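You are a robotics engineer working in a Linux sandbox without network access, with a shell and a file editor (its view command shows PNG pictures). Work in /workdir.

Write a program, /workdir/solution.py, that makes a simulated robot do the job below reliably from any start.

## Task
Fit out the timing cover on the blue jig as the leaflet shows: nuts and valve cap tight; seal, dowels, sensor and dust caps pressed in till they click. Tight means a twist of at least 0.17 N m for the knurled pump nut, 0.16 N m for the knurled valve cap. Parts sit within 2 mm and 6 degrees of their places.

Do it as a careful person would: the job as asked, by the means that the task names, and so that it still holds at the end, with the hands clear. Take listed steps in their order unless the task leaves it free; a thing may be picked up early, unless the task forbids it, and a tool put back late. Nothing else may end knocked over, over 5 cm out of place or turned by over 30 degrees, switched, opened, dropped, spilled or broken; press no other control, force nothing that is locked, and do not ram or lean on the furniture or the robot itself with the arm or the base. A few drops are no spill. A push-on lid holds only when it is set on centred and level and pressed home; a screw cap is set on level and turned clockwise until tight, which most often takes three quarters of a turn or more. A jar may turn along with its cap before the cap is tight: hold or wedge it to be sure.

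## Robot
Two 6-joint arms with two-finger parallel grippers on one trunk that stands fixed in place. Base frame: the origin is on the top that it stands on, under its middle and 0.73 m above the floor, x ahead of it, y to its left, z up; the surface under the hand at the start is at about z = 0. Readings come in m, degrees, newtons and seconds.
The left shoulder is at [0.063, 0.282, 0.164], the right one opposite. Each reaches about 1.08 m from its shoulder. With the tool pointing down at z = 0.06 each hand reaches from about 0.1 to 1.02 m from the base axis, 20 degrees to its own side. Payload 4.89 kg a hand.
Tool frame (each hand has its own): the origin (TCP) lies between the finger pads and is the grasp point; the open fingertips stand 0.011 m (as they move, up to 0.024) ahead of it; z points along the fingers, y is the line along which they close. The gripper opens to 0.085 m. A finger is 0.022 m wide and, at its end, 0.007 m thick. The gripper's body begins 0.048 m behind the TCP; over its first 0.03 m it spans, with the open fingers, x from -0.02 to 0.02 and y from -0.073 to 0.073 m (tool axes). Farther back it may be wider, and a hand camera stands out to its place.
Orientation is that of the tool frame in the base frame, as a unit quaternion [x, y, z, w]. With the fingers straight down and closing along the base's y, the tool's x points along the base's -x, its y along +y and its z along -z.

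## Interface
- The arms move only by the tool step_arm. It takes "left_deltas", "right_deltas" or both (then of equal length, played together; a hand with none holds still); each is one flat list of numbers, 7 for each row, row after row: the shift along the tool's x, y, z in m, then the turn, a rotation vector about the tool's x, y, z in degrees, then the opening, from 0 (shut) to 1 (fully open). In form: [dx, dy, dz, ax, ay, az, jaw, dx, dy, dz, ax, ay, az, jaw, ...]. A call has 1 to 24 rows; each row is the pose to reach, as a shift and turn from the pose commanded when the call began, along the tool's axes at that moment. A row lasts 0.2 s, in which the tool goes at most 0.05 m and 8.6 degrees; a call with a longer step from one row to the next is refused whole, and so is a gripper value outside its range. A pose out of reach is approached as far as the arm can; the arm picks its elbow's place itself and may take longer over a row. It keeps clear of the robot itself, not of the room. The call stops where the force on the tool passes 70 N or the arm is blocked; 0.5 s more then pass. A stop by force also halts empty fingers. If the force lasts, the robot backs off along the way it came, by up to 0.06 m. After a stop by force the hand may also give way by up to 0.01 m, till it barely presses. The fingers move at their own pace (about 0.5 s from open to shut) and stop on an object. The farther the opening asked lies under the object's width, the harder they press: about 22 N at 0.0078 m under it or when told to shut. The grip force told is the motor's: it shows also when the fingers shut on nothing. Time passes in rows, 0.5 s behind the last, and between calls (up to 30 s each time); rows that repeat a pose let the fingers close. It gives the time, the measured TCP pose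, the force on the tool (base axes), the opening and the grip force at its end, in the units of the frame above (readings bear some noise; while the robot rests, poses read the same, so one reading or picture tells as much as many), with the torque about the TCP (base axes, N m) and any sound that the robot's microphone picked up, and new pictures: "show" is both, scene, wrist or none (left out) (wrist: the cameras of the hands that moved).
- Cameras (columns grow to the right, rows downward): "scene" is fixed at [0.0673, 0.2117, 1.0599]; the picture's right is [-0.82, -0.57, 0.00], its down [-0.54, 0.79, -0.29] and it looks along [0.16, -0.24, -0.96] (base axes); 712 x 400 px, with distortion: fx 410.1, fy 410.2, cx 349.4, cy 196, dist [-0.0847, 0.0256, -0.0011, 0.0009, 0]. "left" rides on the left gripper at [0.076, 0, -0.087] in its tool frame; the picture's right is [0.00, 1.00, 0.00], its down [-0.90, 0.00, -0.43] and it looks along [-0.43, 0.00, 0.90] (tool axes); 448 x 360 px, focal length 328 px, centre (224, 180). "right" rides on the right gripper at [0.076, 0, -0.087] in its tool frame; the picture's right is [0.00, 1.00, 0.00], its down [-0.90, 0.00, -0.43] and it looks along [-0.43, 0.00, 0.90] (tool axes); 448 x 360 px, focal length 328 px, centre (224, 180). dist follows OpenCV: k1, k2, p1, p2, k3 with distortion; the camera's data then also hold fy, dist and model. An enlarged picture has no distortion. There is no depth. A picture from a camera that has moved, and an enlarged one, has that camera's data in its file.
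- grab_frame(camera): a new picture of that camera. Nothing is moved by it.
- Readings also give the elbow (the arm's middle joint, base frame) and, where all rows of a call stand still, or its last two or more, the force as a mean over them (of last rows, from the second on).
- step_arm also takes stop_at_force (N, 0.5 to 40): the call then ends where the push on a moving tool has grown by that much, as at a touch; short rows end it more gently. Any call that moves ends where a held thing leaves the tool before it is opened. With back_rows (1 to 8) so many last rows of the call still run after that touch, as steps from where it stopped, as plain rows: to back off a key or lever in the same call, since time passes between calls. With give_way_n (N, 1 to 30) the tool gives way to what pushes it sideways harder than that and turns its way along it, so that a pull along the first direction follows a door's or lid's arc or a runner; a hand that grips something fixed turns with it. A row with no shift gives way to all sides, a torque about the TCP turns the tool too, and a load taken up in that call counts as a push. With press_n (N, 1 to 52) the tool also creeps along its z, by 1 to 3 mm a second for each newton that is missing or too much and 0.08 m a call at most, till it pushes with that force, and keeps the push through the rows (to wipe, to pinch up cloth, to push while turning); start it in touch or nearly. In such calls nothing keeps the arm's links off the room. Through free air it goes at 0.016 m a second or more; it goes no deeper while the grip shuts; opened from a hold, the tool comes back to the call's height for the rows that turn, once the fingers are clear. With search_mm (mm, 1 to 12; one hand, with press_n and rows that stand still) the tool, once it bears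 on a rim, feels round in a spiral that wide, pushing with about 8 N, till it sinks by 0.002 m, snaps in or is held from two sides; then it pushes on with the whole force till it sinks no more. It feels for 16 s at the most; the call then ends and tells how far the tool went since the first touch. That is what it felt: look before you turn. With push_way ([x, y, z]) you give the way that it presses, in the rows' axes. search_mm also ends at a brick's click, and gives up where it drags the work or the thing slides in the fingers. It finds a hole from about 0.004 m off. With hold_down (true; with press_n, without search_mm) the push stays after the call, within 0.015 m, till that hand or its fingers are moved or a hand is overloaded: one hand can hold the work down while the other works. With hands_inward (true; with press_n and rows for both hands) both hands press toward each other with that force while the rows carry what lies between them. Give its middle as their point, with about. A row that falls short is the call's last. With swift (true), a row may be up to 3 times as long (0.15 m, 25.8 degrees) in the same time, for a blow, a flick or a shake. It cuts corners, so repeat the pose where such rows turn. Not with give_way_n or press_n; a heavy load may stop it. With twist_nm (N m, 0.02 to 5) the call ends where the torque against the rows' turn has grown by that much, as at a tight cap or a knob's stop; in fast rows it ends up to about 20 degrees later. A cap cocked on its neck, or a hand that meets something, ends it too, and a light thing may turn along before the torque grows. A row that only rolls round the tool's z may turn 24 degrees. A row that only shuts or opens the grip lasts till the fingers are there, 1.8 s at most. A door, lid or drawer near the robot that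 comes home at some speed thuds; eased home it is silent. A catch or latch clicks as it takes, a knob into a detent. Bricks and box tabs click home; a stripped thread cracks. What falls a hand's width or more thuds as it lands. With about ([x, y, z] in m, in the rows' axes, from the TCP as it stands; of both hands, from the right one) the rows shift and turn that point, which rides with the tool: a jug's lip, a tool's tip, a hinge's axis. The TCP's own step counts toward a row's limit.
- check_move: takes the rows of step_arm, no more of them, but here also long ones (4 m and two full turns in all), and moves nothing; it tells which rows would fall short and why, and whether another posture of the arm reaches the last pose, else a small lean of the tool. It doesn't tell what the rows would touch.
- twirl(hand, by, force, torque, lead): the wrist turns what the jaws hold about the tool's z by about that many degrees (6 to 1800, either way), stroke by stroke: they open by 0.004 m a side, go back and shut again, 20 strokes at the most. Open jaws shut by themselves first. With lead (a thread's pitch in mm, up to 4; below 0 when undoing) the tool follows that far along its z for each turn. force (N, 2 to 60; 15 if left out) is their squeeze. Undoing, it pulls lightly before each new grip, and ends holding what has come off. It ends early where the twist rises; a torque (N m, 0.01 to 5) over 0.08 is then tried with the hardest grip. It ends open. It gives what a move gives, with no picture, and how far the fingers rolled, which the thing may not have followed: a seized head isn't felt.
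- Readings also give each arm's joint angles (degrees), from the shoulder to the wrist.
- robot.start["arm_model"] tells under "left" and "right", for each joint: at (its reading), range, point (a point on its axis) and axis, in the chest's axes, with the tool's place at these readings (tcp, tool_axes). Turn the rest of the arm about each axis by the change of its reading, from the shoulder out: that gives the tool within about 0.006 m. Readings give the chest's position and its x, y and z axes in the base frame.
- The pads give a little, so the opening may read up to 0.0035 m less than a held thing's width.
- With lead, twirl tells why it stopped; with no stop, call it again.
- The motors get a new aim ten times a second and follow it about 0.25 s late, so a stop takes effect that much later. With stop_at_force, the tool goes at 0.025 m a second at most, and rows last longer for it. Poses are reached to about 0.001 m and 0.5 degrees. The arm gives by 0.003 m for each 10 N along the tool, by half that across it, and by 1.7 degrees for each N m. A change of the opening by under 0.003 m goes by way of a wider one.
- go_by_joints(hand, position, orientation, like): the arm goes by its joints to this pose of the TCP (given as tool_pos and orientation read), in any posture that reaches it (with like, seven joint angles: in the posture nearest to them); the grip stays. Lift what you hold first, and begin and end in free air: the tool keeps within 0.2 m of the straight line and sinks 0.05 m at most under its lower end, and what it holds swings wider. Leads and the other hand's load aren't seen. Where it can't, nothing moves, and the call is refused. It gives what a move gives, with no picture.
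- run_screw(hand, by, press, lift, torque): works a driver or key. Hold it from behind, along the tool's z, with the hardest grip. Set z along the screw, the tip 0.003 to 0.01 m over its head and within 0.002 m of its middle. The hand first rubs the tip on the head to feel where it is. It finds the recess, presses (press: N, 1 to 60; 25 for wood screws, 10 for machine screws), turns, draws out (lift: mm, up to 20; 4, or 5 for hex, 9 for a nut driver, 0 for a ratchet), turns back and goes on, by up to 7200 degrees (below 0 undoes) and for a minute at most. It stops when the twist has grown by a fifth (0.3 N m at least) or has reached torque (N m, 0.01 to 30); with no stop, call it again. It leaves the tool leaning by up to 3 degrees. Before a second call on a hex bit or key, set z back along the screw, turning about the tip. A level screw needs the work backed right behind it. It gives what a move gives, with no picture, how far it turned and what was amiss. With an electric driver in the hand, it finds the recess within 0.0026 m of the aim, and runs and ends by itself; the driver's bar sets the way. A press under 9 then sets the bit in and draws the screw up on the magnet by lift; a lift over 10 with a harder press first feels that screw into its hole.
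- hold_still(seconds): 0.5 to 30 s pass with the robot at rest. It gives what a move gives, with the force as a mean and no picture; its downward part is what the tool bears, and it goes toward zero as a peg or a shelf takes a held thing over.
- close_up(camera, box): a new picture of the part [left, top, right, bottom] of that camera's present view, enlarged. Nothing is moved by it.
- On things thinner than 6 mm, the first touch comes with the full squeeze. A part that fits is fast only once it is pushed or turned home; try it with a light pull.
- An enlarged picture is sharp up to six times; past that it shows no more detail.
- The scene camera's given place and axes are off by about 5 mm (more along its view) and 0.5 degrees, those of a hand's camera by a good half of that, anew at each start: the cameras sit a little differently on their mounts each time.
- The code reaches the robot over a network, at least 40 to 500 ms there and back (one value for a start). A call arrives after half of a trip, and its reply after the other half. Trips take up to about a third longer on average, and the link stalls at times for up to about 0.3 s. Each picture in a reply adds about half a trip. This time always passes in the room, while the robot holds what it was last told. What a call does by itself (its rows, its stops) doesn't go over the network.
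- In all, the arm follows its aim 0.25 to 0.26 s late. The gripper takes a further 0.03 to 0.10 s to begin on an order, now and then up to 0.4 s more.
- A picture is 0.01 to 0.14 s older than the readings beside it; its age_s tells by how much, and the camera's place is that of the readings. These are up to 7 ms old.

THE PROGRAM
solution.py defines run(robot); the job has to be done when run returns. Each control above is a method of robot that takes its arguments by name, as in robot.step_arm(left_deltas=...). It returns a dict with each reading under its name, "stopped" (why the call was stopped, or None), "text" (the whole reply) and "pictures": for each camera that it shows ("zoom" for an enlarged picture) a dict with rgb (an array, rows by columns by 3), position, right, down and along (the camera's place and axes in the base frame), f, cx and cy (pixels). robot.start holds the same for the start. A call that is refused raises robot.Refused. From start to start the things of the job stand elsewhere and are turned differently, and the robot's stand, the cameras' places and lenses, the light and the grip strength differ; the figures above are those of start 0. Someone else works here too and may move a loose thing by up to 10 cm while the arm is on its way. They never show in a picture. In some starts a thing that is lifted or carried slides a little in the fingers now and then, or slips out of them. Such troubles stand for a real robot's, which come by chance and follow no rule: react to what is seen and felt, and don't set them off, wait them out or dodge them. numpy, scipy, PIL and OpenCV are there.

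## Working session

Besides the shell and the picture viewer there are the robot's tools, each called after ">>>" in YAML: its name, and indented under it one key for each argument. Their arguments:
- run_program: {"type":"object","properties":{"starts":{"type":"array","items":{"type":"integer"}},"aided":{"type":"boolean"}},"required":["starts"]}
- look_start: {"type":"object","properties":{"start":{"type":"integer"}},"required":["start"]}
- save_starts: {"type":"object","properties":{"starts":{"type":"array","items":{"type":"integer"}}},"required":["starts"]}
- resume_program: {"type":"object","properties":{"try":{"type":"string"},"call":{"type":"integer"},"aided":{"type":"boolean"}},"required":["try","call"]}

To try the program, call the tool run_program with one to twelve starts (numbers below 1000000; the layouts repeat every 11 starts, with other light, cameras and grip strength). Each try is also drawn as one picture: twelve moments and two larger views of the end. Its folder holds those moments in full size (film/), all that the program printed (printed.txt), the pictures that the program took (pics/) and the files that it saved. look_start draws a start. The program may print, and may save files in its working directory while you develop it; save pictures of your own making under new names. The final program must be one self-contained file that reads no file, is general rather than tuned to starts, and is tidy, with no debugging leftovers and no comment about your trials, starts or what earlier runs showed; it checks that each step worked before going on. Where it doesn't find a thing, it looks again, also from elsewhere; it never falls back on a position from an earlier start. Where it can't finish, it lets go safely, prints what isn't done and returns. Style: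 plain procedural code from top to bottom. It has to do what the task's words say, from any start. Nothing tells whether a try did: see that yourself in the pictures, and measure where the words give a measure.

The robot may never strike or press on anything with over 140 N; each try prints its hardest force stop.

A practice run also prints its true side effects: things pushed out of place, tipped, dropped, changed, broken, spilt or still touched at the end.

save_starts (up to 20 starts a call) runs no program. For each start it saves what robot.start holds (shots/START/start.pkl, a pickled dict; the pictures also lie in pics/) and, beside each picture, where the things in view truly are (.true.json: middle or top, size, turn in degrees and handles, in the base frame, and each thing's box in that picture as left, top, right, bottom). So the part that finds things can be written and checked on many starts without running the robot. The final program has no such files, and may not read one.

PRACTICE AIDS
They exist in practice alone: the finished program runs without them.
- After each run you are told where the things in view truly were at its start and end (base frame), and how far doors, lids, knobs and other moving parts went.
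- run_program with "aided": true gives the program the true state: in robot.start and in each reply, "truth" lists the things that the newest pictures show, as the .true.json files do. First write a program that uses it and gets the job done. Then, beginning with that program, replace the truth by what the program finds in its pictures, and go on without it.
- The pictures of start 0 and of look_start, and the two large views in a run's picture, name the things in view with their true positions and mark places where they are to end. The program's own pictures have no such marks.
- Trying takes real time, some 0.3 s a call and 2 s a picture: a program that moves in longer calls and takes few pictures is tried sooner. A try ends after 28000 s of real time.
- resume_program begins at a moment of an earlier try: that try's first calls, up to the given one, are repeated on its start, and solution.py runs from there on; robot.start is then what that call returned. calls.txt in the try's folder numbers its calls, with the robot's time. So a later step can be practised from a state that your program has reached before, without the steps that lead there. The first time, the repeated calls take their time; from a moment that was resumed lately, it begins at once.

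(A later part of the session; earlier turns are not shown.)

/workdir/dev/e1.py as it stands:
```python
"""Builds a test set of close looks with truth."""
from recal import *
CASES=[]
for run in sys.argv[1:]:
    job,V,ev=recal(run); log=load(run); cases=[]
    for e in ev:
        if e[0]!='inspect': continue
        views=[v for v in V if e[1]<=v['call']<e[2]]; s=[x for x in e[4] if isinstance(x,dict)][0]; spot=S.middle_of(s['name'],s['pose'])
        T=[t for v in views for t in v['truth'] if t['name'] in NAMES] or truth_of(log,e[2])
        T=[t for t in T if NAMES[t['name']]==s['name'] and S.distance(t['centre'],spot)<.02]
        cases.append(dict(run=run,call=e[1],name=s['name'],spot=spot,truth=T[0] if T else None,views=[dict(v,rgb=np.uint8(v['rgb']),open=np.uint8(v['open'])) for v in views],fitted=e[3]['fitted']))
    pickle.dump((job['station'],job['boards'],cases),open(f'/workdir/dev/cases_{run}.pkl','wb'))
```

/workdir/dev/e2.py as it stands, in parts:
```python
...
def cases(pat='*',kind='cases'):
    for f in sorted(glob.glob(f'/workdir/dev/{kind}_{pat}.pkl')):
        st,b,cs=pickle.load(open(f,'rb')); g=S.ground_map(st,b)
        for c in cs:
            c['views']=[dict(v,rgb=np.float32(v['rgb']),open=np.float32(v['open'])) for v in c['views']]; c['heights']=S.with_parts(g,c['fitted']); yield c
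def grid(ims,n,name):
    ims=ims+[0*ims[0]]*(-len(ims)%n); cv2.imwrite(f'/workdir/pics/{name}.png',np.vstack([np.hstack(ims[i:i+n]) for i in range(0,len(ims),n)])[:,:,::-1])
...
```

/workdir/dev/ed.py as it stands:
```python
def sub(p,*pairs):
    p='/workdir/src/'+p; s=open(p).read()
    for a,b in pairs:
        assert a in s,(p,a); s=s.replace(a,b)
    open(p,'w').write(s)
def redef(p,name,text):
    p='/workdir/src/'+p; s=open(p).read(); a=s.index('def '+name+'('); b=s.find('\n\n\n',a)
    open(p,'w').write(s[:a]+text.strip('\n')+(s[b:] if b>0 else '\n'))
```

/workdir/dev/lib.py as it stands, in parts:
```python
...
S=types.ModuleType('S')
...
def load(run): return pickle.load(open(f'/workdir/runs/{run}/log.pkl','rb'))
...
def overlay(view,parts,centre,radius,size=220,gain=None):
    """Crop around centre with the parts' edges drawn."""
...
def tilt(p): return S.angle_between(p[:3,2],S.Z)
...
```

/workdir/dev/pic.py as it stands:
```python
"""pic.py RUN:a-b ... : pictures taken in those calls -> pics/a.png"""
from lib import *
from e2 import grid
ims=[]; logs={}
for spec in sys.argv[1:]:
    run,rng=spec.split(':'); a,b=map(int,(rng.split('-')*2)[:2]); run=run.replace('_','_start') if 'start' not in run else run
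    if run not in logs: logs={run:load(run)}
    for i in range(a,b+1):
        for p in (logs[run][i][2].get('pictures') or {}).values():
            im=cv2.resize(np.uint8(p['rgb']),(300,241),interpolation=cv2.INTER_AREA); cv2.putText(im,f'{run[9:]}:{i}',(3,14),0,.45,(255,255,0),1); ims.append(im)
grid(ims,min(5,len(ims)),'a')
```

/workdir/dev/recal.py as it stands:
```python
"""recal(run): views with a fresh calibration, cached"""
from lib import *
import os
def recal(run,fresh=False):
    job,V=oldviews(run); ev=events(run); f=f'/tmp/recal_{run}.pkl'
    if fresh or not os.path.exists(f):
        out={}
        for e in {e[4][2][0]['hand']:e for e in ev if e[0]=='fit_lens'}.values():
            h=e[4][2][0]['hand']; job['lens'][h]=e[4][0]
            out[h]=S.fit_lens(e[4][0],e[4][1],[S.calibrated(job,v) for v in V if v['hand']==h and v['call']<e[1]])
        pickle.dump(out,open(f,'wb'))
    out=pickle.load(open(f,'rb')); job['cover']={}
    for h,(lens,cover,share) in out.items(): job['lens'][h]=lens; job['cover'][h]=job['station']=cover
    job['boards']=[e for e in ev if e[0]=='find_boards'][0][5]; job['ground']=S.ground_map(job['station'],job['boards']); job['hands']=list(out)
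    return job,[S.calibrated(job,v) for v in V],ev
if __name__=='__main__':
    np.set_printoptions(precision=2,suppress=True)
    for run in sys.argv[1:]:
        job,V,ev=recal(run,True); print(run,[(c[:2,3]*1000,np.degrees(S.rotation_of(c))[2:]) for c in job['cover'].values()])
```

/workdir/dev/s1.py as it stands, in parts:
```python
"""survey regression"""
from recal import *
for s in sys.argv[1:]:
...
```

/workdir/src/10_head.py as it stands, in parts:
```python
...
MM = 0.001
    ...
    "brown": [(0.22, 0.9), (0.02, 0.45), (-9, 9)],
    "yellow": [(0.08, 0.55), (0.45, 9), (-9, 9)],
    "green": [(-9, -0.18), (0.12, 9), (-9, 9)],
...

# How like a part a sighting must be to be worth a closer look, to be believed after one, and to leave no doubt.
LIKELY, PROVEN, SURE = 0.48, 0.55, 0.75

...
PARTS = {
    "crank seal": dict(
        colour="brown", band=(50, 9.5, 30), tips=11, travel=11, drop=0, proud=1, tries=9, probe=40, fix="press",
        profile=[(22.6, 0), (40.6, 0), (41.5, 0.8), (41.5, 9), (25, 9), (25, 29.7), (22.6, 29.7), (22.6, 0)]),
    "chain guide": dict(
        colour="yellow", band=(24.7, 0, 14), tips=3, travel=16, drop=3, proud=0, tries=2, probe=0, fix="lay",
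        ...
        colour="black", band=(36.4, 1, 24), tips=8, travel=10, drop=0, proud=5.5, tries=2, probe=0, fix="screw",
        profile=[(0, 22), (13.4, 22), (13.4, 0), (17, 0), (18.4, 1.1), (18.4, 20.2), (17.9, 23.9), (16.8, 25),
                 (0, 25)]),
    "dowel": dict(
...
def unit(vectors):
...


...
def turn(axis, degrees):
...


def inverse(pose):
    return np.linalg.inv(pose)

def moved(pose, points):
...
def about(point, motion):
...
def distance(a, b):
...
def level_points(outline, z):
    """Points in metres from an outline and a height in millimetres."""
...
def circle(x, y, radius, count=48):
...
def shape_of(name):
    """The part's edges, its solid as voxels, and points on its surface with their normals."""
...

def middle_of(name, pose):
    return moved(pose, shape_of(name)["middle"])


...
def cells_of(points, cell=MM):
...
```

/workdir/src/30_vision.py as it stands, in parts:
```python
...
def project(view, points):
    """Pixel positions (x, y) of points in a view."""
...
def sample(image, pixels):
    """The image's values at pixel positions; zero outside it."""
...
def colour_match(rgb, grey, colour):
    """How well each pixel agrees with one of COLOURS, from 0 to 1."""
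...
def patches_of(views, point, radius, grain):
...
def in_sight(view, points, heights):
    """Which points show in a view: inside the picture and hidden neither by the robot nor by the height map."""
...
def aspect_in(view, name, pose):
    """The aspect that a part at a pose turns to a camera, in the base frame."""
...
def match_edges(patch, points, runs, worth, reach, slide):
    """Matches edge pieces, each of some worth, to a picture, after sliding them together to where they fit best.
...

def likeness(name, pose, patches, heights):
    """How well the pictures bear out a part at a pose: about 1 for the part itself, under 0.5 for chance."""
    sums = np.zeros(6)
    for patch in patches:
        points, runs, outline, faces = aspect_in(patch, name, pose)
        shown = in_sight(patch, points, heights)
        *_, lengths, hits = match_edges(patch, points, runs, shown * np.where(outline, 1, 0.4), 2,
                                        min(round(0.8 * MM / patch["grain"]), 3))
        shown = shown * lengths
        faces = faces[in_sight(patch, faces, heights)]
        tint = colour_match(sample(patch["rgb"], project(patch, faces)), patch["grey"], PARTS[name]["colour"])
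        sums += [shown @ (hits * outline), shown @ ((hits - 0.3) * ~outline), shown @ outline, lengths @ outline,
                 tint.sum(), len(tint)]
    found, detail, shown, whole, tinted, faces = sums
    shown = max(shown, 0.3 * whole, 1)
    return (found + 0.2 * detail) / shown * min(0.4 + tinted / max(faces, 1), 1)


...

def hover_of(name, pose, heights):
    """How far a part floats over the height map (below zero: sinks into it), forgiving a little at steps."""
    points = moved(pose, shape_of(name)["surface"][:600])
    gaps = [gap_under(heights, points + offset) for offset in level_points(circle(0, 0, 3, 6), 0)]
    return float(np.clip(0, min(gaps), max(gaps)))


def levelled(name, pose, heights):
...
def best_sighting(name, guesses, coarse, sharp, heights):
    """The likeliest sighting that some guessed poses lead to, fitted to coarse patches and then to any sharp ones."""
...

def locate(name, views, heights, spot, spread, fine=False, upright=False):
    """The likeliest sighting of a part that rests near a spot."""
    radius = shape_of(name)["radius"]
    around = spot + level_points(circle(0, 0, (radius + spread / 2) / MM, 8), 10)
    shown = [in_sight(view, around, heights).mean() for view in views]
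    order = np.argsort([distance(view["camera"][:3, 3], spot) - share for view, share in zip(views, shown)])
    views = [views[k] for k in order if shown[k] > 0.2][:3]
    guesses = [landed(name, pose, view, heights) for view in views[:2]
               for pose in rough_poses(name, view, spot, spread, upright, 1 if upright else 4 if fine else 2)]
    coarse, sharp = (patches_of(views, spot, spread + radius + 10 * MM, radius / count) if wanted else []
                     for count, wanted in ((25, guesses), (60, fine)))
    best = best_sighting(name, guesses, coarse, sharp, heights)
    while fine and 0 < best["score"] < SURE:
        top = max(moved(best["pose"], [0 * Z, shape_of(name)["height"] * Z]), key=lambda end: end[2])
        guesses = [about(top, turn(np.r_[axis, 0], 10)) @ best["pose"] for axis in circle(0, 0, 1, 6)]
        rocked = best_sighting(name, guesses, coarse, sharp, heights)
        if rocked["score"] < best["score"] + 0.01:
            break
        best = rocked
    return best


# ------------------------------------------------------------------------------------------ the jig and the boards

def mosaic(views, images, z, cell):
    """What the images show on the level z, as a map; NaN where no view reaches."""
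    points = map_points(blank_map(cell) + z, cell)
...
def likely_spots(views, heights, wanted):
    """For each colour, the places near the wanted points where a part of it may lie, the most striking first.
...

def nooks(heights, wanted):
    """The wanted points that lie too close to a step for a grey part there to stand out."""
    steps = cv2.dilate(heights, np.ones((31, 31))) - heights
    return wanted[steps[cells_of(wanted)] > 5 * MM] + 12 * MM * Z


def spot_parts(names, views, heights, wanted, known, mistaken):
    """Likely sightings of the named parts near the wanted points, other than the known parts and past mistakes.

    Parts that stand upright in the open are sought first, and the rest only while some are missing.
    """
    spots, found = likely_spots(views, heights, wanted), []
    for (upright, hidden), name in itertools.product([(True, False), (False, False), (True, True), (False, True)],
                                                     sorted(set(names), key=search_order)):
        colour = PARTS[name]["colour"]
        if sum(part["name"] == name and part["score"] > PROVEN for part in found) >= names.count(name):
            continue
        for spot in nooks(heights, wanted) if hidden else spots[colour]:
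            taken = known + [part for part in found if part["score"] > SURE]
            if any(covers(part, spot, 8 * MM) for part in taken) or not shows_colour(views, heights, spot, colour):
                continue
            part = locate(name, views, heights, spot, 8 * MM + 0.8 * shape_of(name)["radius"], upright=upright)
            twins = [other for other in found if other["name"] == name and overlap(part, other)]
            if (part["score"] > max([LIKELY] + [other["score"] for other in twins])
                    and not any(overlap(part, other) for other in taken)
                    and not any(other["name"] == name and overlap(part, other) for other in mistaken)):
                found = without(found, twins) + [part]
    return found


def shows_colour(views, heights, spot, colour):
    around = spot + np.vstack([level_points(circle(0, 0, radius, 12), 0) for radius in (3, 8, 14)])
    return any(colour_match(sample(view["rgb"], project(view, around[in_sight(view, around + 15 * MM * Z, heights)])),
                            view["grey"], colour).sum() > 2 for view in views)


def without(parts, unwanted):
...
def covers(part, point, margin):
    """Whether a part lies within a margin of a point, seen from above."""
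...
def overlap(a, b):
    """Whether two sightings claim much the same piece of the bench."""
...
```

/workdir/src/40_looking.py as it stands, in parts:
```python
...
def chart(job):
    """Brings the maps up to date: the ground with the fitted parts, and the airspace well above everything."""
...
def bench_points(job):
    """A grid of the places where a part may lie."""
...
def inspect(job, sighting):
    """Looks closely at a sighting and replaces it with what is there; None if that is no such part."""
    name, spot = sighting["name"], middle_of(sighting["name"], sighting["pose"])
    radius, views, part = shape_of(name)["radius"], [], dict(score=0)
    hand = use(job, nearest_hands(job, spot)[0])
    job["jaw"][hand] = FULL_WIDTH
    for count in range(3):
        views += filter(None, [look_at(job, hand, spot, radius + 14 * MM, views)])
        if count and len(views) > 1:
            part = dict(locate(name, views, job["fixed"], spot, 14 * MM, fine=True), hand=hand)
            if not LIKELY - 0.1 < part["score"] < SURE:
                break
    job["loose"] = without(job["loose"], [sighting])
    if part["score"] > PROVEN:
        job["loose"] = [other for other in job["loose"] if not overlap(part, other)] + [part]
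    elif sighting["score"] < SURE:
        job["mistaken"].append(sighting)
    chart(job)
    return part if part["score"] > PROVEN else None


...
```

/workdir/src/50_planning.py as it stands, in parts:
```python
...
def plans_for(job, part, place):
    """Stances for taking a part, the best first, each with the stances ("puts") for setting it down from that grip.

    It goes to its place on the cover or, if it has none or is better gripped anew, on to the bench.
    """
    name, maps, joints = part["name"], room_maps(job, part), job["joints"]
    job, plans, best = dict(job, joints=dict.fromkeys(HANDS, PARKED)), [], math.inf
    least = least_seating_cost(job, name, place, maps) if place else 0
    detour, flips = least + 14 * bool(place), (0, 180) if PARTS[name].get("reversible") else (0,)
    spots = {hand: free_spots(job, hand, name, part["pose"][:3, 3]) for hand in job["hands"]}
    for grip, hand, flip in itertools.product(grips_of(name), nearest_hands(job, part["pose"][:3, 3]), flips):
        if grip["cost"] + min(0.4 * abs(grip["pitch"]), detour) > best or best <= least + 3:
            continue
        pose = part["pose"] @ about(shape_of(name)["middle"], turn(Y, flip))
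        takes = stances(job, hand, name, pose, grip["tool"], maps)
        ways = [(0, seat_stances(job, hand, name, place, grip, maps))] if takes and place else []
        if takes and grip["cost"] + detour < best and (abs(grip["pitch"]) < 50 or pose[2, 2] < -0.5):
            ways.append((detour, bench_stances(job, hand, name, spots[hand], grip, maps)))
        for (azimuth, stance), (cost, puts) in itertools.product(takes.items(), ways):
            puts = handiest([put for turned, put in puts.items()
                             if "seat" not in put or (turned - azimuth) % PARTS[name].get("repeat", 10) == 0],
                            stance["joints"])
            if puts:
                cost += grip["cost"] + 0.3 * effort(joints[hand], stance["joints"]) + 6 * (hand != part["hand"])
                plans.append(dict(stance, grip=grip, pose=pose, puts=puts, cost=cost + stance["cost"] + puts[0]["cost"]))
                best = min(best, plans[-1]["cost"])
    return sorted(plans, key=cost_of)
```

```bash
cd /workdir/dev && grep -E "^\[(866|88[0-9]|89[0-9]|90[0-4]) " ../runs/013_start42/trace.txt | cut -c1-250; for r in ../runs/01[23]_*; do echo $r $(awk '/>> fit_step valve cap/,/ set_in/' $r/trace.txt | grep -E "\] (stop|searched|hold)" | sed -E 's/^\[[^]]*\] //; s/, /,/g' ); done; python pic.py 013_42:866 013_42:888-894 013_42:703-711
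```

```text
[866 1465s] hold 1.0586 [-0.0, 0.0, -0.1] [0.0, -0.6, 0.4]
[866 1465s] check_hold right -> True (from 866, cpu 0.1)
[882 1515s]    step_arm {'stop_at_force': 4} [218.5, 76.4, 106.4] F [0.3, 0.1, 0.7] Tz -0.0100 w 0.0002 
[883 1517s]    step_arm {'stop_at_force': 3} [218.6, 76.6, 94.4] F [0.1, 0.1, 0.7] Tz 0.0000 w 0.0002 stopped in row 7 (right hand): touch
[883 1517s] top 4.4667
[884 1519s]    step_arm {'press_n': 10, 'push_way': [-0.0003137270204272533, -0.00012948964524199448, 0.9999999424 [218.6, 76.7, 94.1] F [-1.9, -1.7, 10.1] Tz 0.0000 w 0.0002 
[886 1521s]    step_arm {'stop_at_force': 3} [218.6, 76.5, 94.5] F [-0.5, -0.7, 0.6] Tz -0.0100 w 0.0002 stopped in row 4 (right hand): touch
[887 1522s]    step_arm {'stop_at_force': 12} [219.9, 75.9, 109.1] F [0.0, 0.5, 0.0] Tz -0.0100 w 0.0002 
[887 1522s] feel_top right valve cap [{} ..30] -> 0.0046 (from 880, cpu 0.1)
[887 1522s] install <plan right pitch0 grip0.0 cost2.7 put2.5 drop0.0 stroke150> -> False (from 863, cpu 0.5)
[895 1534s] inspect <valve cap 1.00 [219.0, 76.9, 54.0] T0.0> -> <valve cap 0.79 [219.1, 76.8, 58.3] T0.0> (from 888, cpu 1.5)
[895 1534s] plans_for <valve cap 0.79 [219.1, 76.8, 58.3] T0.0> None -> [<plan left pitch0 grip0.0 cost0.7 put0.6 dropNone strokeNone> ..34] (from 896, cpu 0.3)
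[898 1537s]    step_arm {'stop_at_force': 4} [220.3, 76.6, 120.3] F [0.9, -0.3, -1.0] Tz -0.0300 w 0.0500 
[900 1540s]    step_arm {'stop_at_force': 4} [219.2, 78.4, 76.4] F [-0.1, 0.6, 0.2] Tz -0.0300 w 0.0500 
[902 1543s]    step_arm {'stop_at_force': 12} [219.6, 78.2, 76.8] F [0.2, 0.0, 0.0] Tz -0.0100 w 0.0357 stopped in row 3 (left hand): touch
[904 1546s]    step_arm {'stop_at_force': 12} [218.0, 77.8, 106.0] F [0.6, 0.8, 1.0] Tz 0.0000 w 0.0504 
[904 1546s] pick_up <valve cap 0.79 [219.1, 76.8, 58.3] T0.0> <plan left pitch0 grip0.0 cost0.7 put0.6 dropNone strokeNone> -> False (from 899, cpu 0.1)
../runs/012_start33 hold 1.0199 [-0.0,-0.1,-0.1] [0.0,-0.9,0.1] stop [-0.1,-1.2,4.0] stop [-0.5,0.2,4.1] stop [-0.6,-0.5,3.9] searched [0.2,0.1,-0.7]
../runs/012_start38 hold 0.9061 [0.0,0.0,-0.0] [-0.0,-0.3,0.1] stop [0.1,0.0,-0.6]
../runs/012_start41 hold 0.8358 [-0.4,-0.1,-0.2] [0.0,0.1,-1.8] stop [-0.2,-0.0,-1.0]
../runs/013_start34 hold 0.6663 [-0.2,0.1,-0.2] [0.0,-0.2,0.2] stop [0.1,-0.1,-0.8]
../runs/013_start35 hold 0.8339 [-0.2,0.0,-0.0] [0.0,0.3,-0.0] stop [-0.5,-0.3,-0.4]
../runs/013_start36 hold 0.7026 [-0.3,-0.0,0.1] [-0.0,1.5,0.6] stop [0.1,0.1,5.3] searched [-0.0,-0.6,0.4]
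../runs/013_start37 hold 1.0431 [0.0,-0.0,-0.1] [0.1,-2.3,2.1] stop [-0.1,-0.1,13.1] stop [0.4,0.2,13.1] stop [0.1,-0.4,13.0] searched [-1.8,0.1,13.1] stop [-0.3,1.2,12.8] searched [2.2,0.9,13.1]
../runs/013_start39 hold 0.9201 [-0.2,0.1,0.0] [0.0,0.0,0.1] stop [0.3,-0.4,4.1] stop [-0.4,0.6,4.1] stop [-0.0,0.1,-0.4]
../runs/013_start40 hold 0.8117 [-0.2,0.2,-0.2] [-0.0,0.0,0.9] stop [-0.1,0.1,-0.5]
../runs/013_start42 hold 1.0586 [-0.0,0.0,-0.1] [0.0,-0.6,0.4] stop [0.7,0.2,3.6] stop [-0.0,0.7,3.7] stop [-0.7,-0.2,3.9] searched [-0.1,0.2,-0.4]
../runs/013_start43 hold 0.9992 [0.1,0.1,0.1] [-0.3,-1.0,-2.6] stop [-0.1,0.2,-0.1]
../runs/013_start52 hold 0.7943 [-0.2,-0.0,-0.2] [-0.0,0.2,0.3] stop [0.2,0.0,-1.0]
```

View /workdir/pics/a.png

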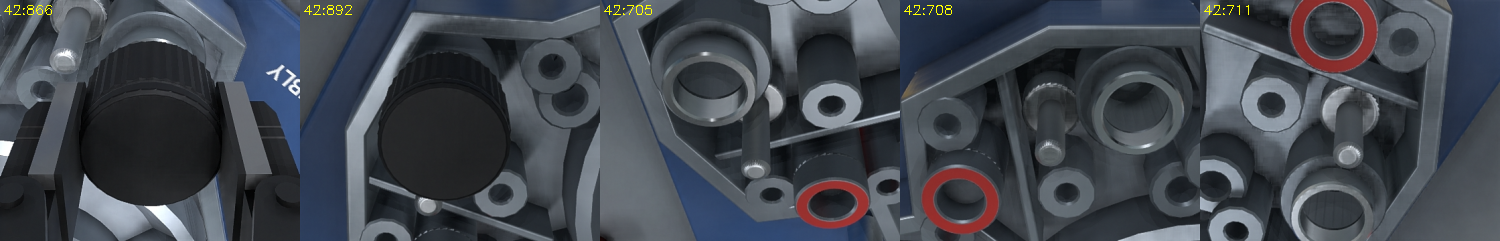

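```bash
cd /workdir/dev && df -h /workdir | tail -1; (for r in 012_start33 012_start38 012_start41 013_start34 013_start35 013_start36; do python e1.py $r; done) & (for r in 013_start37 013_start39 013_start40 013_start42 013_start43 013_start52; do python e1.py $r; done); wait; ls -la cases_* | awk '{s+=$5} END{print NR, s/1e6}'; cat > e3.py <<'E'
"""close-look fits, cached, for studying scores"""
from e2 import *
from multiprocessing import Pool
def one(f):
    out=[]
    for c in cases(f):
        if len(c['views'])<2 or (len(sys.argv)>1 and not any(a in c['name'] for a in sys.argv[1:])): continue
        p=S.locate(c['name'],c['views'],c['heights'],c['spot'],14*MM,fine=True); out.append((c['run'],c['call'],c['name'],c['truth'],p))
    return out
if __name__=='__main__':
    fs=[f.split('cases_')[1][:-4] for f in sorted(glob.glob('/workdir/dev/cases_*.pkl'))]
    R=sum(Pool(2).map(one,fs,1),[]); pickle.dump(R,open('/tmp/e3.pkl','wb')); D={}
    for run,call,name,t,p in R:
        bad=t and abs(tilt(p['pose'])-t['tilt'])>4 and not(S.PARTS[name].get('reversible') and abs(180-tilt(p['pose'])-t['tilt'])<4)
        D.setdefault(name,[]).append((not t,f"{p['score']*100:03.0f}"[(p['score']<.995):]+(f'F' if not t else f"(T{tilt(p['pose']):.0f}/{t['tilt']})" if bad else '')+(f'@{run[9:]}:{call}' if bad or bool(t)==(p['score']<.55) else '')))
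    for k,v in D.items(): print(k,*[x for _,x in sorted(v)])
E
time python e3.py
```

```text
/dev/vda        252G  4.1G   78G   6% /
15 457.717Traceback (most recent call last):
  File "/workdir/dev/e3.py", line 15, in <module>
    D.setdefault(name,[]).append((not t,f"{p['score']*100:03.0f}"[(p['score']<.995):]+(f'F' if not t else f"(T{tilt(p['pose']):.0f}/{t['tilt']})" if bad else '')+(f'@{run[9:]}:{call}' if bad or bool(t)==(p['score']<.55) else '')))
                                        ~~~~~~~~~~~~~~~~~~~~~~~~~^^^^^^^^^^^^^^^^^^^^
TypeError: slice indices must be integers or None or have an __index__ method

real	1m53.094s
user	3m36.562s
sys	0m4.833s
```

```bash
cd /workdir/dev && sed -i "s/f\"{p\['score'\]\*100:03.0f}\"\[(p\['score'\]<.995):\]/f\"{p['score']*100:02.0f}\"/" e3.py && cat > e4.py <<'E'
"""per-edge-class hit rates at the cached fits"""
from e2 import *
R={(r,c):(t,p) for r,c,n,t,p in pickle.load(open('/tmp/e3.pkl','rb'))}; D={}; ims=[]
for c in cases():
    if (c['run'],c['call']) not in R: continue
    t,p=R[c['run'],c['call']]; name=c['name']; H=c['heights']; rad=S.shape_of(name)['radius']
    bad=t and abs(tilt(p['pose'])-t['tilt'])>4 and not(S.PARTS[name].get('reversible') and abs(180-tilt(p['pose'])-t['tilt'])<4)
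    if bad or not t or p['score']<.56: print('  ',name,c['run'][9:],c['call'],round(p['score'],2),round(tilt(p['pose'])),t and t['tilt'])
    if S.PARTS[name]['colour']!='steel' or p['score']==0: continue
    if not t or p['score']<.56: ims+=[overlay(v,[(name,p['pose'])],c['spot'],rad+6*MM,250) for v in (c['views']*2)[:3]]
    s=np.zeros((5,2))
    for patch in S.patches_of(c['views'],c['spot'],24*MM+rad,rad/25):
        pts,runs,o,faces=S.aspect_in(patch,name,p['pose']); sh=S.in_sight(patch,pts,H)
        *_,L,hits=S.match_edges(patch,pts,runs,sh*np.where(o,1,.4),2,min(round(.8*MM/patch['grain']),3))
        loc=S.moved(S.inverse(p['pose']),pts); vert=abs(S.unit(runs)@p['pose'][:3,2])>.5; foot=loc[:,2]<2*MM
        for k,m in enumerate((o&foot,o&vert&~foot,o&~vert&~foot,~o)): s[k]+=(sh*L*m)@hits,(sh*L*m).sum()
        faces=faces[S.in_sight(patch,faces,H)]; s[4]+=S.colour_match(S.sample(patch['rgb'],S.project(patch,faces)),patch['grey'],'steel').sum(),len(faces)
    D.setdefault((name,bool(t)),[]).append(np.r_[p['score'],s[:,0]/np.maximum(s[:,1],1),s[:4,1]/s[:3,1].sum()])
    if not t or p['score']<.56: print('       ',np.round(D[name,bool(t)][-1],2))
print('score foot side top crease tint | shares')
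for k,v in D.items():
    if k[1]: print(k,len(v),np.round(np.mean(v,0),2),np.round(np.min(v,0)[:6],2))
grid(ims[:24],6,'a')
E
python e4.py
```

```text
   valve piston 24 373 0.35 47 None
        [0.35 0.66 0.38 0.5  0.31 1.   0.22 0.41 0.37 0.85]
   valve piston 24 455 0.43 180 None
        [0.43 0.66 0.28 0.41 0.51 0.98 0.4  0.24 0.36 0.58]
   valve cap 28 472 0.33 0 0
   valve cap 28 580 0.48 57 None
   valve cap 28 589 0.0 0 None
   pump nut 33 303 0.0 0 None
   pump rotor 38 214 0.14 57 None
        [0.14 0.06 0.3  0.26 0.11 1.   0.25 0.45 0.3  0.54]
   pump rotor 41 223 0.14 82 None
        [0.14 0.14 0.53 0.03 0.02 0.97 0.22 0.48 0.29 0.2 ]
   pump flange 35 267 0.0 0 None
   pump flange 35 425 0.39 0 0
        [0.39 0.71 0.58 0.67 0.64 1.   0.28 0.07 0.65 0.58]
   valve spring 36 667 0.32 9 0
   pump nut 37 408 0.71 89 None
   valve cap 37 558 0.87 0 180
   valve cap 37 592 0.93 0 180
   valve cap 37 628 0.93 0 180
   valve cap 37 662 0.92 0 180
   valve cap 37 696 0.93 0 180
   valve cap 37 718 0.93 0 180
   valve cap 37 752 0.93 0 180
   valve cap 37 786 0.93 0 180
   pump flange 42 431 0.38 0 0
        [0.38 0.82 0.42 0.76 0.63 1.   0.3  0.08 0.62 0.59]
   valve piston 42 703 0.39 0 0
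        [0.39 0.5  0.53 0.67 0.49 1.   0.18 0.43 0.39 0.87]
   valve spring 42 744 0.34 29 0
   valve piston 42 836 0.39 0 0
        [0.39 0.57 0.52 0.66 0.5  0.97 0.17 0.47 0.36 0.84]
   crank seal 43 114 0.35 180 None
   valve piston 43 573 0.55 0 0
        [0.55 0.25 0.51 0.68 0.48 0.97 0.25 0.41 0.34 0.82]
   chain guide 52 206 0.51 0 0
   chain guide 52 258 0.51 0 0
score foot side top crease tint | shares
('pump liner', True) 16 [0.7  0.53 0.64 0.74 0.72 0.93 0.42 0.07 0.51 0.69] [0.6  0.36 0.46 0.6  0.52 0.79]
('pump rotor', True) 17 [0.66 0.35 0.58 0.71 0.66 0.98 0.25 0.33 0.42 0.68] [0.58 0.21 0.51 0.56 0.54 0.95]
('pump flange', True) 19 [0.68 0.68 0.48 0.68 0.62 1.   0.34 0.07 0.59 0.61] [0.38 0.58 0.38 0.58 0.46 0.99]
('valve piston', True) 27 [0.62 0.45 0.6  0.66 0.53 0.99 0.24 0.42 0.34 0.79] [0.39 0.16 0.49 0.53 0.45 0.89]
```

View /workdir/pics/a.png

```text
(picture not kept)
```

```bash
cd /workdir/dev && python - <<'E'
from ed import *
redef('30_vision.py','hover_of','''
def hover_of(name, pose, heights):
    """How far a part floats over the height map (below zero: sinks into it), forgiving a little at steps."""
    points = moved(pose, shape_of(name)["surface"][:600])[:, None] + level_points(circle(0, 0, 3, 6), 0)
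    gaps = points[..., 2] - heights[cells_of(points)]
    return float(np.clip(0, gaps.min(), gaps.max(1).min()))
''')
sub('30_vision.py',("""        shown = shown * lengths
""","""        lengths = lengths * np.where(points[:, 2] < points[:, 2].min() + 2 * MM, 0.4, 1)
        shown = shown * lengths
"""),('''    """How well the pictures bear out a part at a pose: about 1 for the part itself, under 0.5 for chance."""''',
'''    """How well the pictures bear out a part at a pose: about 1 for the part itself, under 0.5 for chance.

    Its outline counts most, except at its foot, which lies in shadow; the creases within it count by some share.
    """'''),("def likeness(name, pose, patches, heights):","def likeness(name, pose, patches, heights, share=0.2):"),("found + 0.2 * detail","found + share * detail"))
E
cat > e5.py <<'E'
"""flip margins"""
from e2 import *
R={(r,c):(t,p) for r,c,n,t,p in pickle.load(open('/tmp/e3.pkl','rb'))}; D={}
for c in cases():
    name=c['name']
    if (c['run'],c['call']) not in R or name not in('valve cap','dowel'): continue
    t,p=R[c['run'],c['call']]; H=c['heights']; rad=S.shape_of(name)['radius']
    if not t or p['score']<.5: continue
    co,sh=(S.patches_of(c['views'],c['spot'],24*MM+rad,rad/k) for k in(25,60)); o=[]
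    for f in (0,180):
        q=S.best_sighting(name,[p['pose']@S.about(S.shape_of(name)['middle'],S.turn(S.Y,f))],co,sh,H)
        o.append([q['score'],S.likeness(name,q['pose'],co,H,1),S.likeness(name,q['pose'],sh,H,1)])
    d=np.array(o[0])-o[1]
    if abs(tilt(p['pose'])-t['tilt'])>100: d=-d
    D.setdefault((name,t['tilt']),[]).append(d)
for k,v in D.items(): print(k,len(v),'min',np.round(np.min(v,0),2),'mean',np.round(np.mean(v,0),2))
E
python e5.py
```

```text
('valve cap', 0) 33 min [0.36 0.44 0.74] mean [0.41 0.57 0.91]
('dowel', 0) 30 min [ 0.05 -0.08  0.05] mean [0.07 0.07 0.21]
('valve cap', 86) 1 min [0.14 0.12 0.36] mean [0.14 0.12 0.36]
('valve cap', 180) 9 min [-0.11 -0.11 -0.05] mean [-0.08  0.    0.03]
('valve cap', 90) 1 min [ 0.04  0.17 -0.04] mean [ 0.04  0.17 -0.04]
('valve cap', 24) 1 min [0.19 0.24 0.44] mean [0.19 0.24 0.44]
('valve cap', 31) 1 min [0.32 0.52 0.66] mean [0.32 0.52 0.66]
```

```bash
cd /workdir/dev && cat > e6.py <<'E'
from e2 import *
R={(r,c):(t,p) for r,c,n,t,p in pickle.load(open('/tmp/e3.pkl','rb'))}; ims=[]
for c in cases('013_start3[67]'):
    name=c['name']
    if (c['run'],c['call']) not in R or name!='valve cap' or c['call'] not in(757,518,538,558): continue
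    t,p=R[c['run'],c['call']]; H=c['heights']; rad=S.shape_of(name)['radius']
    co,sh=(S.patches_of(c['views'],c['spot'],24*MM+rad,rad/k) for k in(25,60))
    f=180*(abs(tilt(p['pose'])-t['tilt'])>100)
    q=S.best_sighting(name,[p['pose']@S.about(S.shape_of(name)['middle'],S.turn(S.Y,f))],co,sh,H); print(c['call'],q['score'],S.middle_of(name,q['pose']),t)
    ims+=[overlay(v,[(name,q['pose'])],c['spot'],rad+2*MM,370,gain=2.5) for v in c['views'][:2]]
grid(ims,4,'a')
E
python e6.py
```

```text
757 0.8135861721596565 [ 0.5543 -0.4548  0.0182] {'name': 'knurled valve cap', 'centre': [0.555, -0.455, 0.017], 'size': [0.036, 0.036, 0.025], 'yaw': -105.0, 'tilt': 86, 'foot_top_z': [-0.007, 0.042]}
518 0.905002970138398 [ 0.3381 -0.5661  0.0125] {'name': 'knurled valve cap', 'centre': [0.338, -0.566, 0.013], 'size': [0.036, 0.036, 0.025], 'yaw': -19.0, 'tilt': 180, 'foot_top_z': [0.0, 0.025]}
538 0.8657396489684002 [ 0.3629 -0.5597  0.0178] {'name': 'knurled valve cap', 'centre': [0.363, -0.559, 0.018], 'size': [0.036, 0.036, 0.025], 'yaw': 99.0, 'tilt': 90, 'foot_top_z': [-0.003, 0.039]}
558 0.8524039290426126 [ 0.3804 -0.5607  0.0125] {'name': 'knurled valve cap', 'centre': [0.38, -0.561, 0.013], 'size': [0.036, 0.036, 0.025], 'yaw': -28.0, 'tilt': 180, 'foot_top_z': [0.0, 0.025]}
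```

View /workdir/pics/a.png

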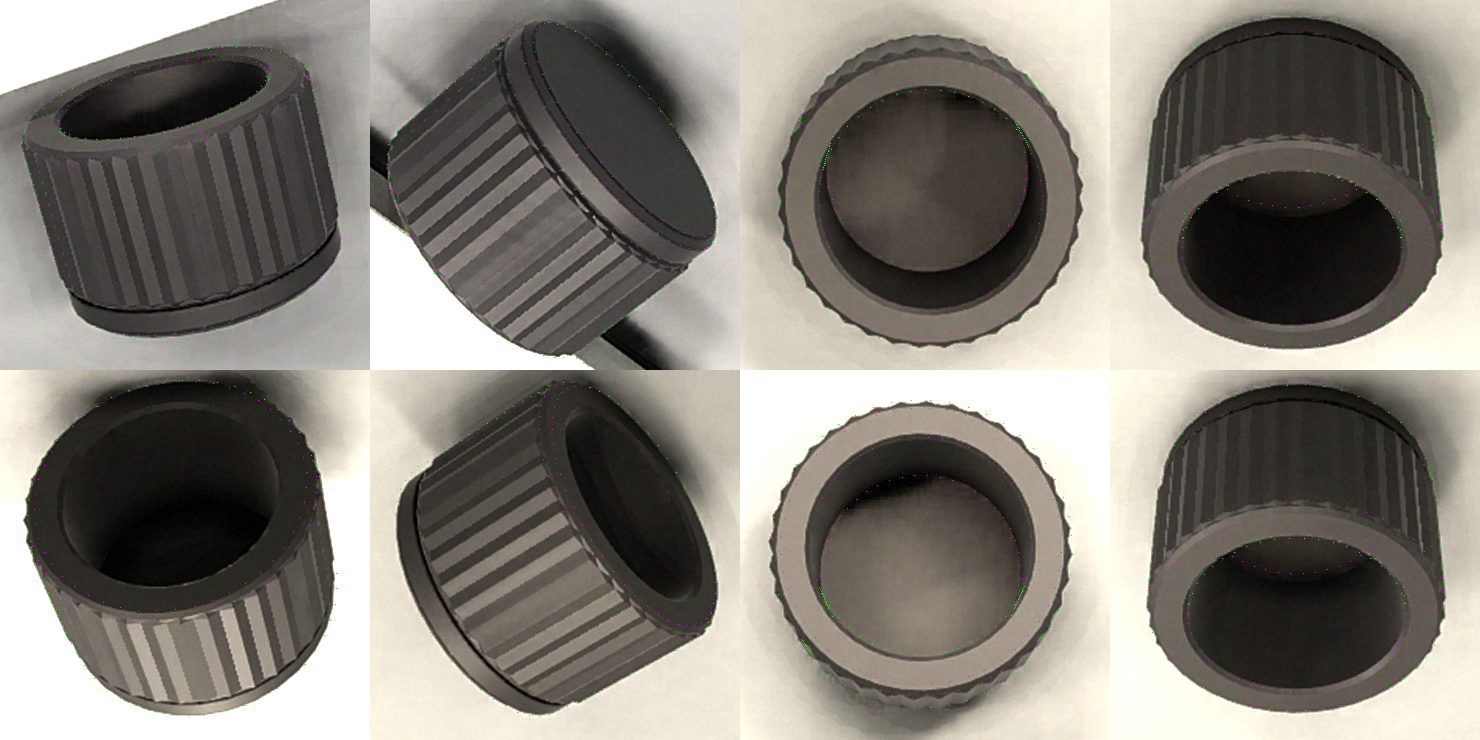

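```bash
cd /workdir/dev && python - <<'E'
from ed import *
redef('30_vision.py','likeness','''
def evidence_for(name, pose, patches, heights):
    """What the pictures bear out of a part at a pose: lengths of its outline and of its creases that are met beyond
    chance, the length of outline that should show, and the share of its faces that have its colour.

    Its foot counts less, as it lies in shadow.
    """
    sums = np.zeros(6)
    for patch in patches:
        points, runs, outline, faces = aspect_in(patch, name, pose)
        shown = in_sight(patch, points, heights)
        *_, lengths, hits = match_edges(patch, points, runs, shown * np.where(outline, 1, 0.4), 2,
                                        min(round(0.8 * MM / patch["grain"]), 3))
        lengths = lengths * np.where(points[:, 2] < points[:, 2].min() + 2 * MM, 0.4, 1)
        met, faces = shown * lengths * (hits - CHANCE), faces[in_sight(patch, faces, heights)]
        tint = colour_match(sample(patch["rgb"], project(patch, faces)), patch["grey"], PARTS[name]["colour"])
        sums += [met @ outline, met @ ~outline, lengths @ (shown & outline), lengths @ outline, tint.sum(), len(tint)]
    outline, creases, shown, whole, tinted, faces = sums
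    expected = max(shown, 0.3 * whole, 1)
    return outline - CHANCE * (expected - shown), creases, expected, tinted / max(faces, 1)


def likeness(name, pose, patches, heights):
    """How well the pictures bear out a part at a pose: about 1 for the part itself, under 0.5 for chance."""
    outline, creases, expected, tinted = evidence_for(name, pose, patches, heights)
    return (CHANCE + (outline + 0.2 * creases) / expected) * min(0.4 + tinted, 1)
''')
sub('10_head.py',("""# How like a part a sighting must be to be worth a closer look, to be believed after one, and to leave no doubt.
LIKELY, PROVEN, SURE = 0.48, 0.55, 0.75""","""# How like a part a sighting is by chance, when it is worth a closer look, when it is believed, and beyond doubt.
CHANCE, LIKELY, PROVEN, SURE = 0.3, 0.48, 0.55, 0.75"""),
("""(18.4, 20.2), (17.9, 23.9), (16.8, 25),
                 (0, 25)]),""","""(18.4, 20.7), (17.9, 23.9), (16.8, 25),
                 (0, 25)], groove=20.7),"""),
('''def middle_of(name, pose):''','''def upended(name, pose):
    return pose @ about(shape_of(name)["middle"], turn(Y, 180))


def middle_of(name, pose):'''))
E
sed -i "s/o.append(.*/o.append([sum(S.evidence_for(name,q['pose'],co,H)[:2]),sum(S.evidence_for(name,q['pose'],sh,H)[:2]),sum(S.evidence_for(name,q['pose'],co+sh,H)[:2])])/; s/d=np.array(o\[0\])-o\[1\]/d=np.log(np.maximum(o[0],1)\/np.maximum(o[1],1))/" e5.py; python e5.py
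```

```text
('valve cap', 0) 33 min [0.19 0.65 0.51] mean [0.41 1.37 1.  ]
('dowel', 0) 30 min [-0.09  0.06  0.06] mean [0.09 0.28 0.23]
('valve cap', 86) 1 min [0.19 0.95 0.71] mean [0.19 0.95 0.71]
('valve cap', 180) 9 min [0.54 0.59 0.6 ] mean [0.63 0.78 0.71]
('valve cap', 90) 1 min [-0.35 -0.57 -0.5 ] mean [-0.35 -0.57 -0.5 ]
('valve cap', 24) 1 min [-0.    0.67  0.42] mean [-0.    0.67  0.42]
('valve cap', 31) 1 min [0.5  0.75 0.67] mean [0.5  0.75 0.67]
```

```bash
cd /workdir/dev && python - <<'E'
from ed import *
sub('30_vision.py',("""        best = rocked
    return best
""","""        best = rocked
    if fine and best["score"] > LIKELY and not PARTS[name].get("reversible"):
        twin = best_sighting(name, [upended(name, best["pose"])], coarse, sharp, heights)
        own, other = (sum(evidence_for(name, part["pose"], coarse + sharp, heights)[:2]) for part in (best, twin))
        if twin["score"] > LIKELY and other > 1.05 * own:
            return twin
    return best
"""),('''    """The likeliest sighting of a part that rests near a spot."""''','''    """The likeliest sighting of a part that rests near a spot.

    A fine one is also rocked about its top and turned end for end, to see whether the pictures bear that out better.
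    """'''))
sub('50_planning.py',("""    detour, flips = least + 14 * bool(place), (0, 180) if PARTS[name].get("reversible") else (0,)
""","""    detour, flips = least + 14 * bool(place), (0, 180) if PARTS[name].get("reversible") else (0,)
"""))
E
cat > s3.py <<'E'
from recal import *
from e2 import grid
ims=[]
for run,name,c in (('013_start36','pump nut',(.412,-.32,.012)),('013_start43','pump rotor',(.501,-.381,.022)),('013_start42','valve piston',(.227,.052,.038))):
    job,V,ev=recal(run); e=[e for e in ev if e[0]=='spot_parts'][0]; c=np.array(c)
    job.update(fitted=[],loose=[]); S.chart(job); first=[e for e in ev if e[0]=='find_jig'][0][2]; H=job['fixed']
    views=[v for v in V if first<=v['call']<e[1]]; W=S.bench_points(job); W=W[np.linalg.norm((W-c)[:,:2],axis=1)<.05]; col=S.PARTS[name]['colour']
    L=S.likely_spots(views,H,W)[col]; print(run,[(p['name'],round(p['score'],2)) for p in e[5] if S.covers(p,c,.02)])
    for spot in [c,*L[:3]]:
      for up in (True,False):
        p=S.locate(name,views,H,spot,8*MM+.8*S.shape_of(name)['radius'],upright=up); print(np.round(spot*1000),up,S.shows_colour(views,H,spot,col),round(p['score'],2),np.round(S.middle_of(name,p['pose'])*1000),round(tilt(p['pose'])))
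        if spot is c and not up: pose=p['pose']
    vs=sorted([v for v in views if S.in_sight(v,c[None]+(0,0,.01),H)[0]],key=lambda v:S.distance(v['camera'][:3,3],c))[:5]
    ims+=[overlay(v,[(name,pose)],c,.035,240) for v in vs]+[np.zeros((240,240,3),np.uint8)]*(5-len(vs))
grid(ims,5,'a')
E
python s3.py
```

```text
013_start36 []
[ 412. -320.   12.] True True 0.17 [ 412. -324.    5.] 5
[ 412. -320.   12.] False True 0.45 [ 412. -320.   12.] 89
[ 412. -322.   12.] True True 0.17 [ 412. -324.    5.] 6
[ 412. -322.   12.] False True 0.45 [ 412. -320.   12.] 89
013_start43 []
[ 501. -381.   22.] True True 0.49 [ 501. -381.   22.] 0
[ 501. -381.   22.] False True 0.49 [ 501. -381.   22.] 0
[ 504. -388.   12.] True True 0.5 [ 501. -381.   22.] 0
[ 504. -388.   12.] False True 0.5 [ 501. -381.   22.] 0
013_start42 [('valve piston', np.float64(0.65))]
[227.  52.  38.] True True 0.29 [242. 103.  60.] 0
[227.  52.  38.] False True 0.29 [242. 103.  60.] 0
[224.  50.  29.] True True 0.59 [227.  52.  38.] 0
[224.  50.  29.] False True 0.35 [219.  79.  30.] 180
[206.   4.  24.] True True 0.21 [226.  19.  54.] 3
[206.   4.  24.] False True 0.15 [226.  17.  54.] 13
[278.  34.  29.] True True 0.25 [266.  17.  51.] 0
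[278.  34.  29.] False True 0.2 [266.  16.  48.] 15
```

View /workdir/pics/a.png

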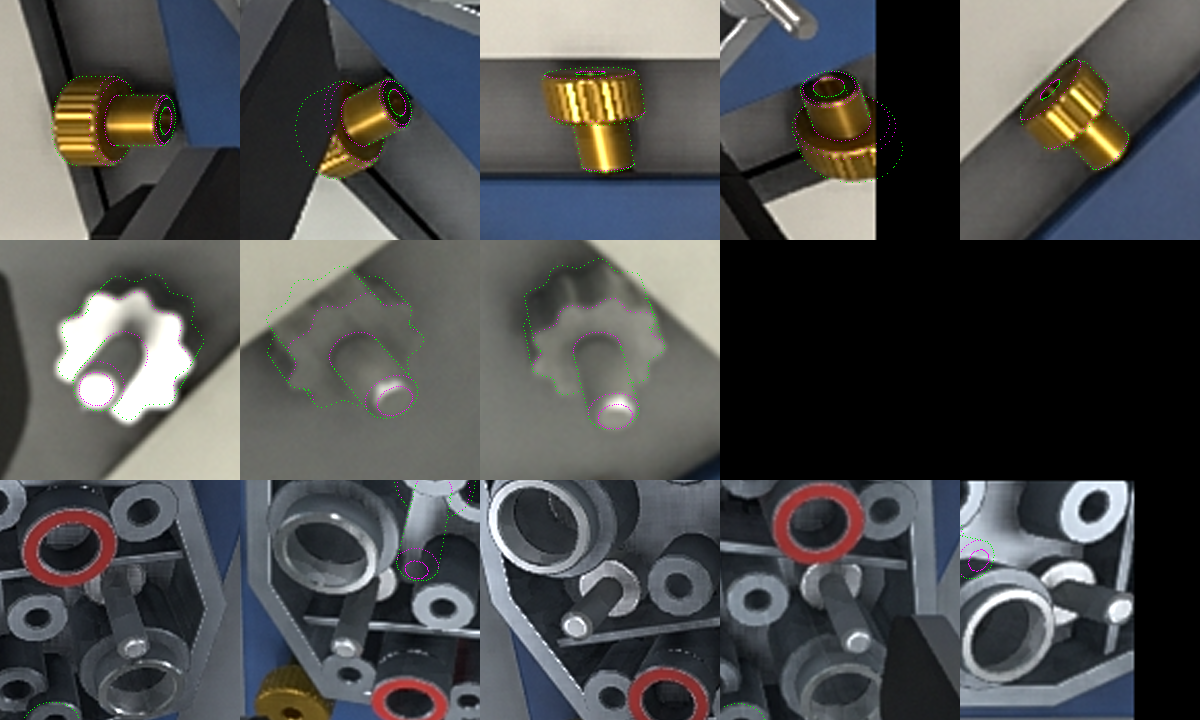

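```bash
cd /workdir/dev && python - <<'E'
from ed import *
redef('30_vision.py','nooks','''
def nooks(heights, wanted):
    """The wanted points that lie too close to a step for a part there to stand out, also at the level of its foot."""
    high, low = (change(heights, np.ones((size, size)))[cells_of(wanted)]
                 for change, size in ((cv2.dilate, 31), (cv2.erode, 17)))
    sunk = np.column_stack([wanted[:, :2], low])
    return np.vstack([wanted[high > wanted[:, 2] + 5 * MM], sunk[low < wanted[:, 2] - 5 * MM]])
''')
redef('30_vision.py','spot_parts','''
def spot_parts(names, views, heights, wanted, known, mistaken):
    """Likely sightings of the named parts near the wanted points, other than the known parts and past mistakes.

    Parts that stand upright in the open are sought first, and the rest only while some are missing.
    """
    spots, found = likely_spots(views, heights, wanted), []
    for (upright, hidden), name in itertools.product([(True, False), (False, False), (True, True), (False, True)],
                                                     sorted(set(names), key=search_order)):
        colour, shape = PARTS[name]["colour"], shape_of(name)
        if not is_missing(name, names, found):
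            continue
        for spot in nooks(heights, wanted) + shape["middle"] if hidden else spots[colour]:
            taken = known + [part for part in found if part["score"] > SURE]
            if any(covers(part, spot, 8 * MM) for part in taken) or not shows_colour(views, heights, spot, colour):
                continue
            part = locate(name, views, heights, spot, 8 * MM + 0.8 * (7 * MM if hidden else shape["radius"]), upright)
            twins = [other for other in found if other["name"] == name and overlap(part, other)]
            if (part["score"] > max([LIKELY] + [other["score"] for other in twins])
                    and not any(overlap(part, other) for other in taken)
                    and not any(other["name"] == name and overlap(part, other) for other in mistaken)):
                found = without(found, twins) + [part]
    found.sort(key=lambda part: -part["score"])
    return [part for k, part in enumerate(found) if part["score"] > PROVEN or is_missing(part["name"], names, found)
            and sum(other["name"] == part["name"] for other in found[:k]) < 4]


def is_missing(name, names, parts):
    return sum(part["name"] == name and part["score"] > PROVEN for part in parts) < names.count(name)
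''')
sub('30_vision.py',("spread, fine=False, upright=False):","spread, upright=False, fine=False):"))
sub('10_head.py',("0.3, 0.48, 0.55, 0.75","0.3, 0.42, 0.53, 0.75"),('"yellow": [(0.08, 0.55)','"yellow": [(0.08, 0.7)'))
sub('40_looking.py',('if not LIKELY - 0.1 < part["score"] < SURE:','if not CHANCE < part["score"] < SURE:'))
E
python s3.py | head -5; (python s1.py 013_start36 013_start42 31 22 30 29 013_start40 013_start37 25 26 > /tmp/s1a.out 2>&1 &) ; (python s1.py 013_start43 013_start34 013_start35 013_start39 013_start52 012_start33 012_start38 012_start41 23 24 27 28 32 > /tmp/s1b.out 2>&1 &); cat t7.py | head -40
```

```text
013_start36 []
[ 412. -320.   12.] True True 0.17 [ 412. -324.    5.] 5
[ 412. -320.   12.] False True 0.45 [ 412. -320.   12.] 89
[ 412. -322.   12.] True True 0.17 [ 412. -324.    5.] 6
[ 412. -322.   12.] False True 0.45 [ 412. -320.   12.] 89
"""plans for every part from the survey results"""
from lib import *
def job_from(run,name='spot_parts'):
    e=[e for e in events(run) if e[0]==name][0]; job=e[3]
    job['ground']=S.ground_map(job['station'],job['boards']); job['loose']=e[5]; S.chart(job); return job
if __name__=='__main__':
  for s in sys.argv[1:]:
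    job=job_from(f'007_start{s}'); print('start',s,'layout',int(s)%11); used=[]
    for h in S.HANDS: job['joints'][h]=S.PARKED
    for name,place,_ in S.STEPS:
        c=[p for p in job['loose'] if p['name']==name]
        if not c: continue
        part=max(c,key=lambda p:p['score']); part['hand']=S.nearest_hands(job,part['pose'][:3,3])[0]; t=time.time()
        plans=S.plans_for(job,part,place); t=time.time()-t
        if plans:
            p=plans[0]; lean=lambda st:S.angle_between(st['tool'][:3,2],-S.Z)
            if p['cost']>6 or t>3: print(f"  {name:13s} T{tilt(part['pose']):.0f} {p['hand']} pitch {p['grip']['pitch']} contact {p['grip']['contact']:.1f} gripcost {p['grip']['cost']:.1f} take {p['take']['cost']:.1f} lean {lean(p['take']):.0f} put {p['put']['cost']:.1f} drop {p['put'].get('drop')} total {p['cost']:.1f} {t:.1f}s")
        else: print(f"  {name:13s} T{tilt(part['pose']):.0f} NO PLAN",np.round(part['pose'][:3,3]*1000),f'{t:.1f}s')
        job['loose']=S.without(job['loose'],[part]); job['fitted'].append(dict(name=name,pose=S.seat_of(job,part['hand'],place))); S.chart(job)
```

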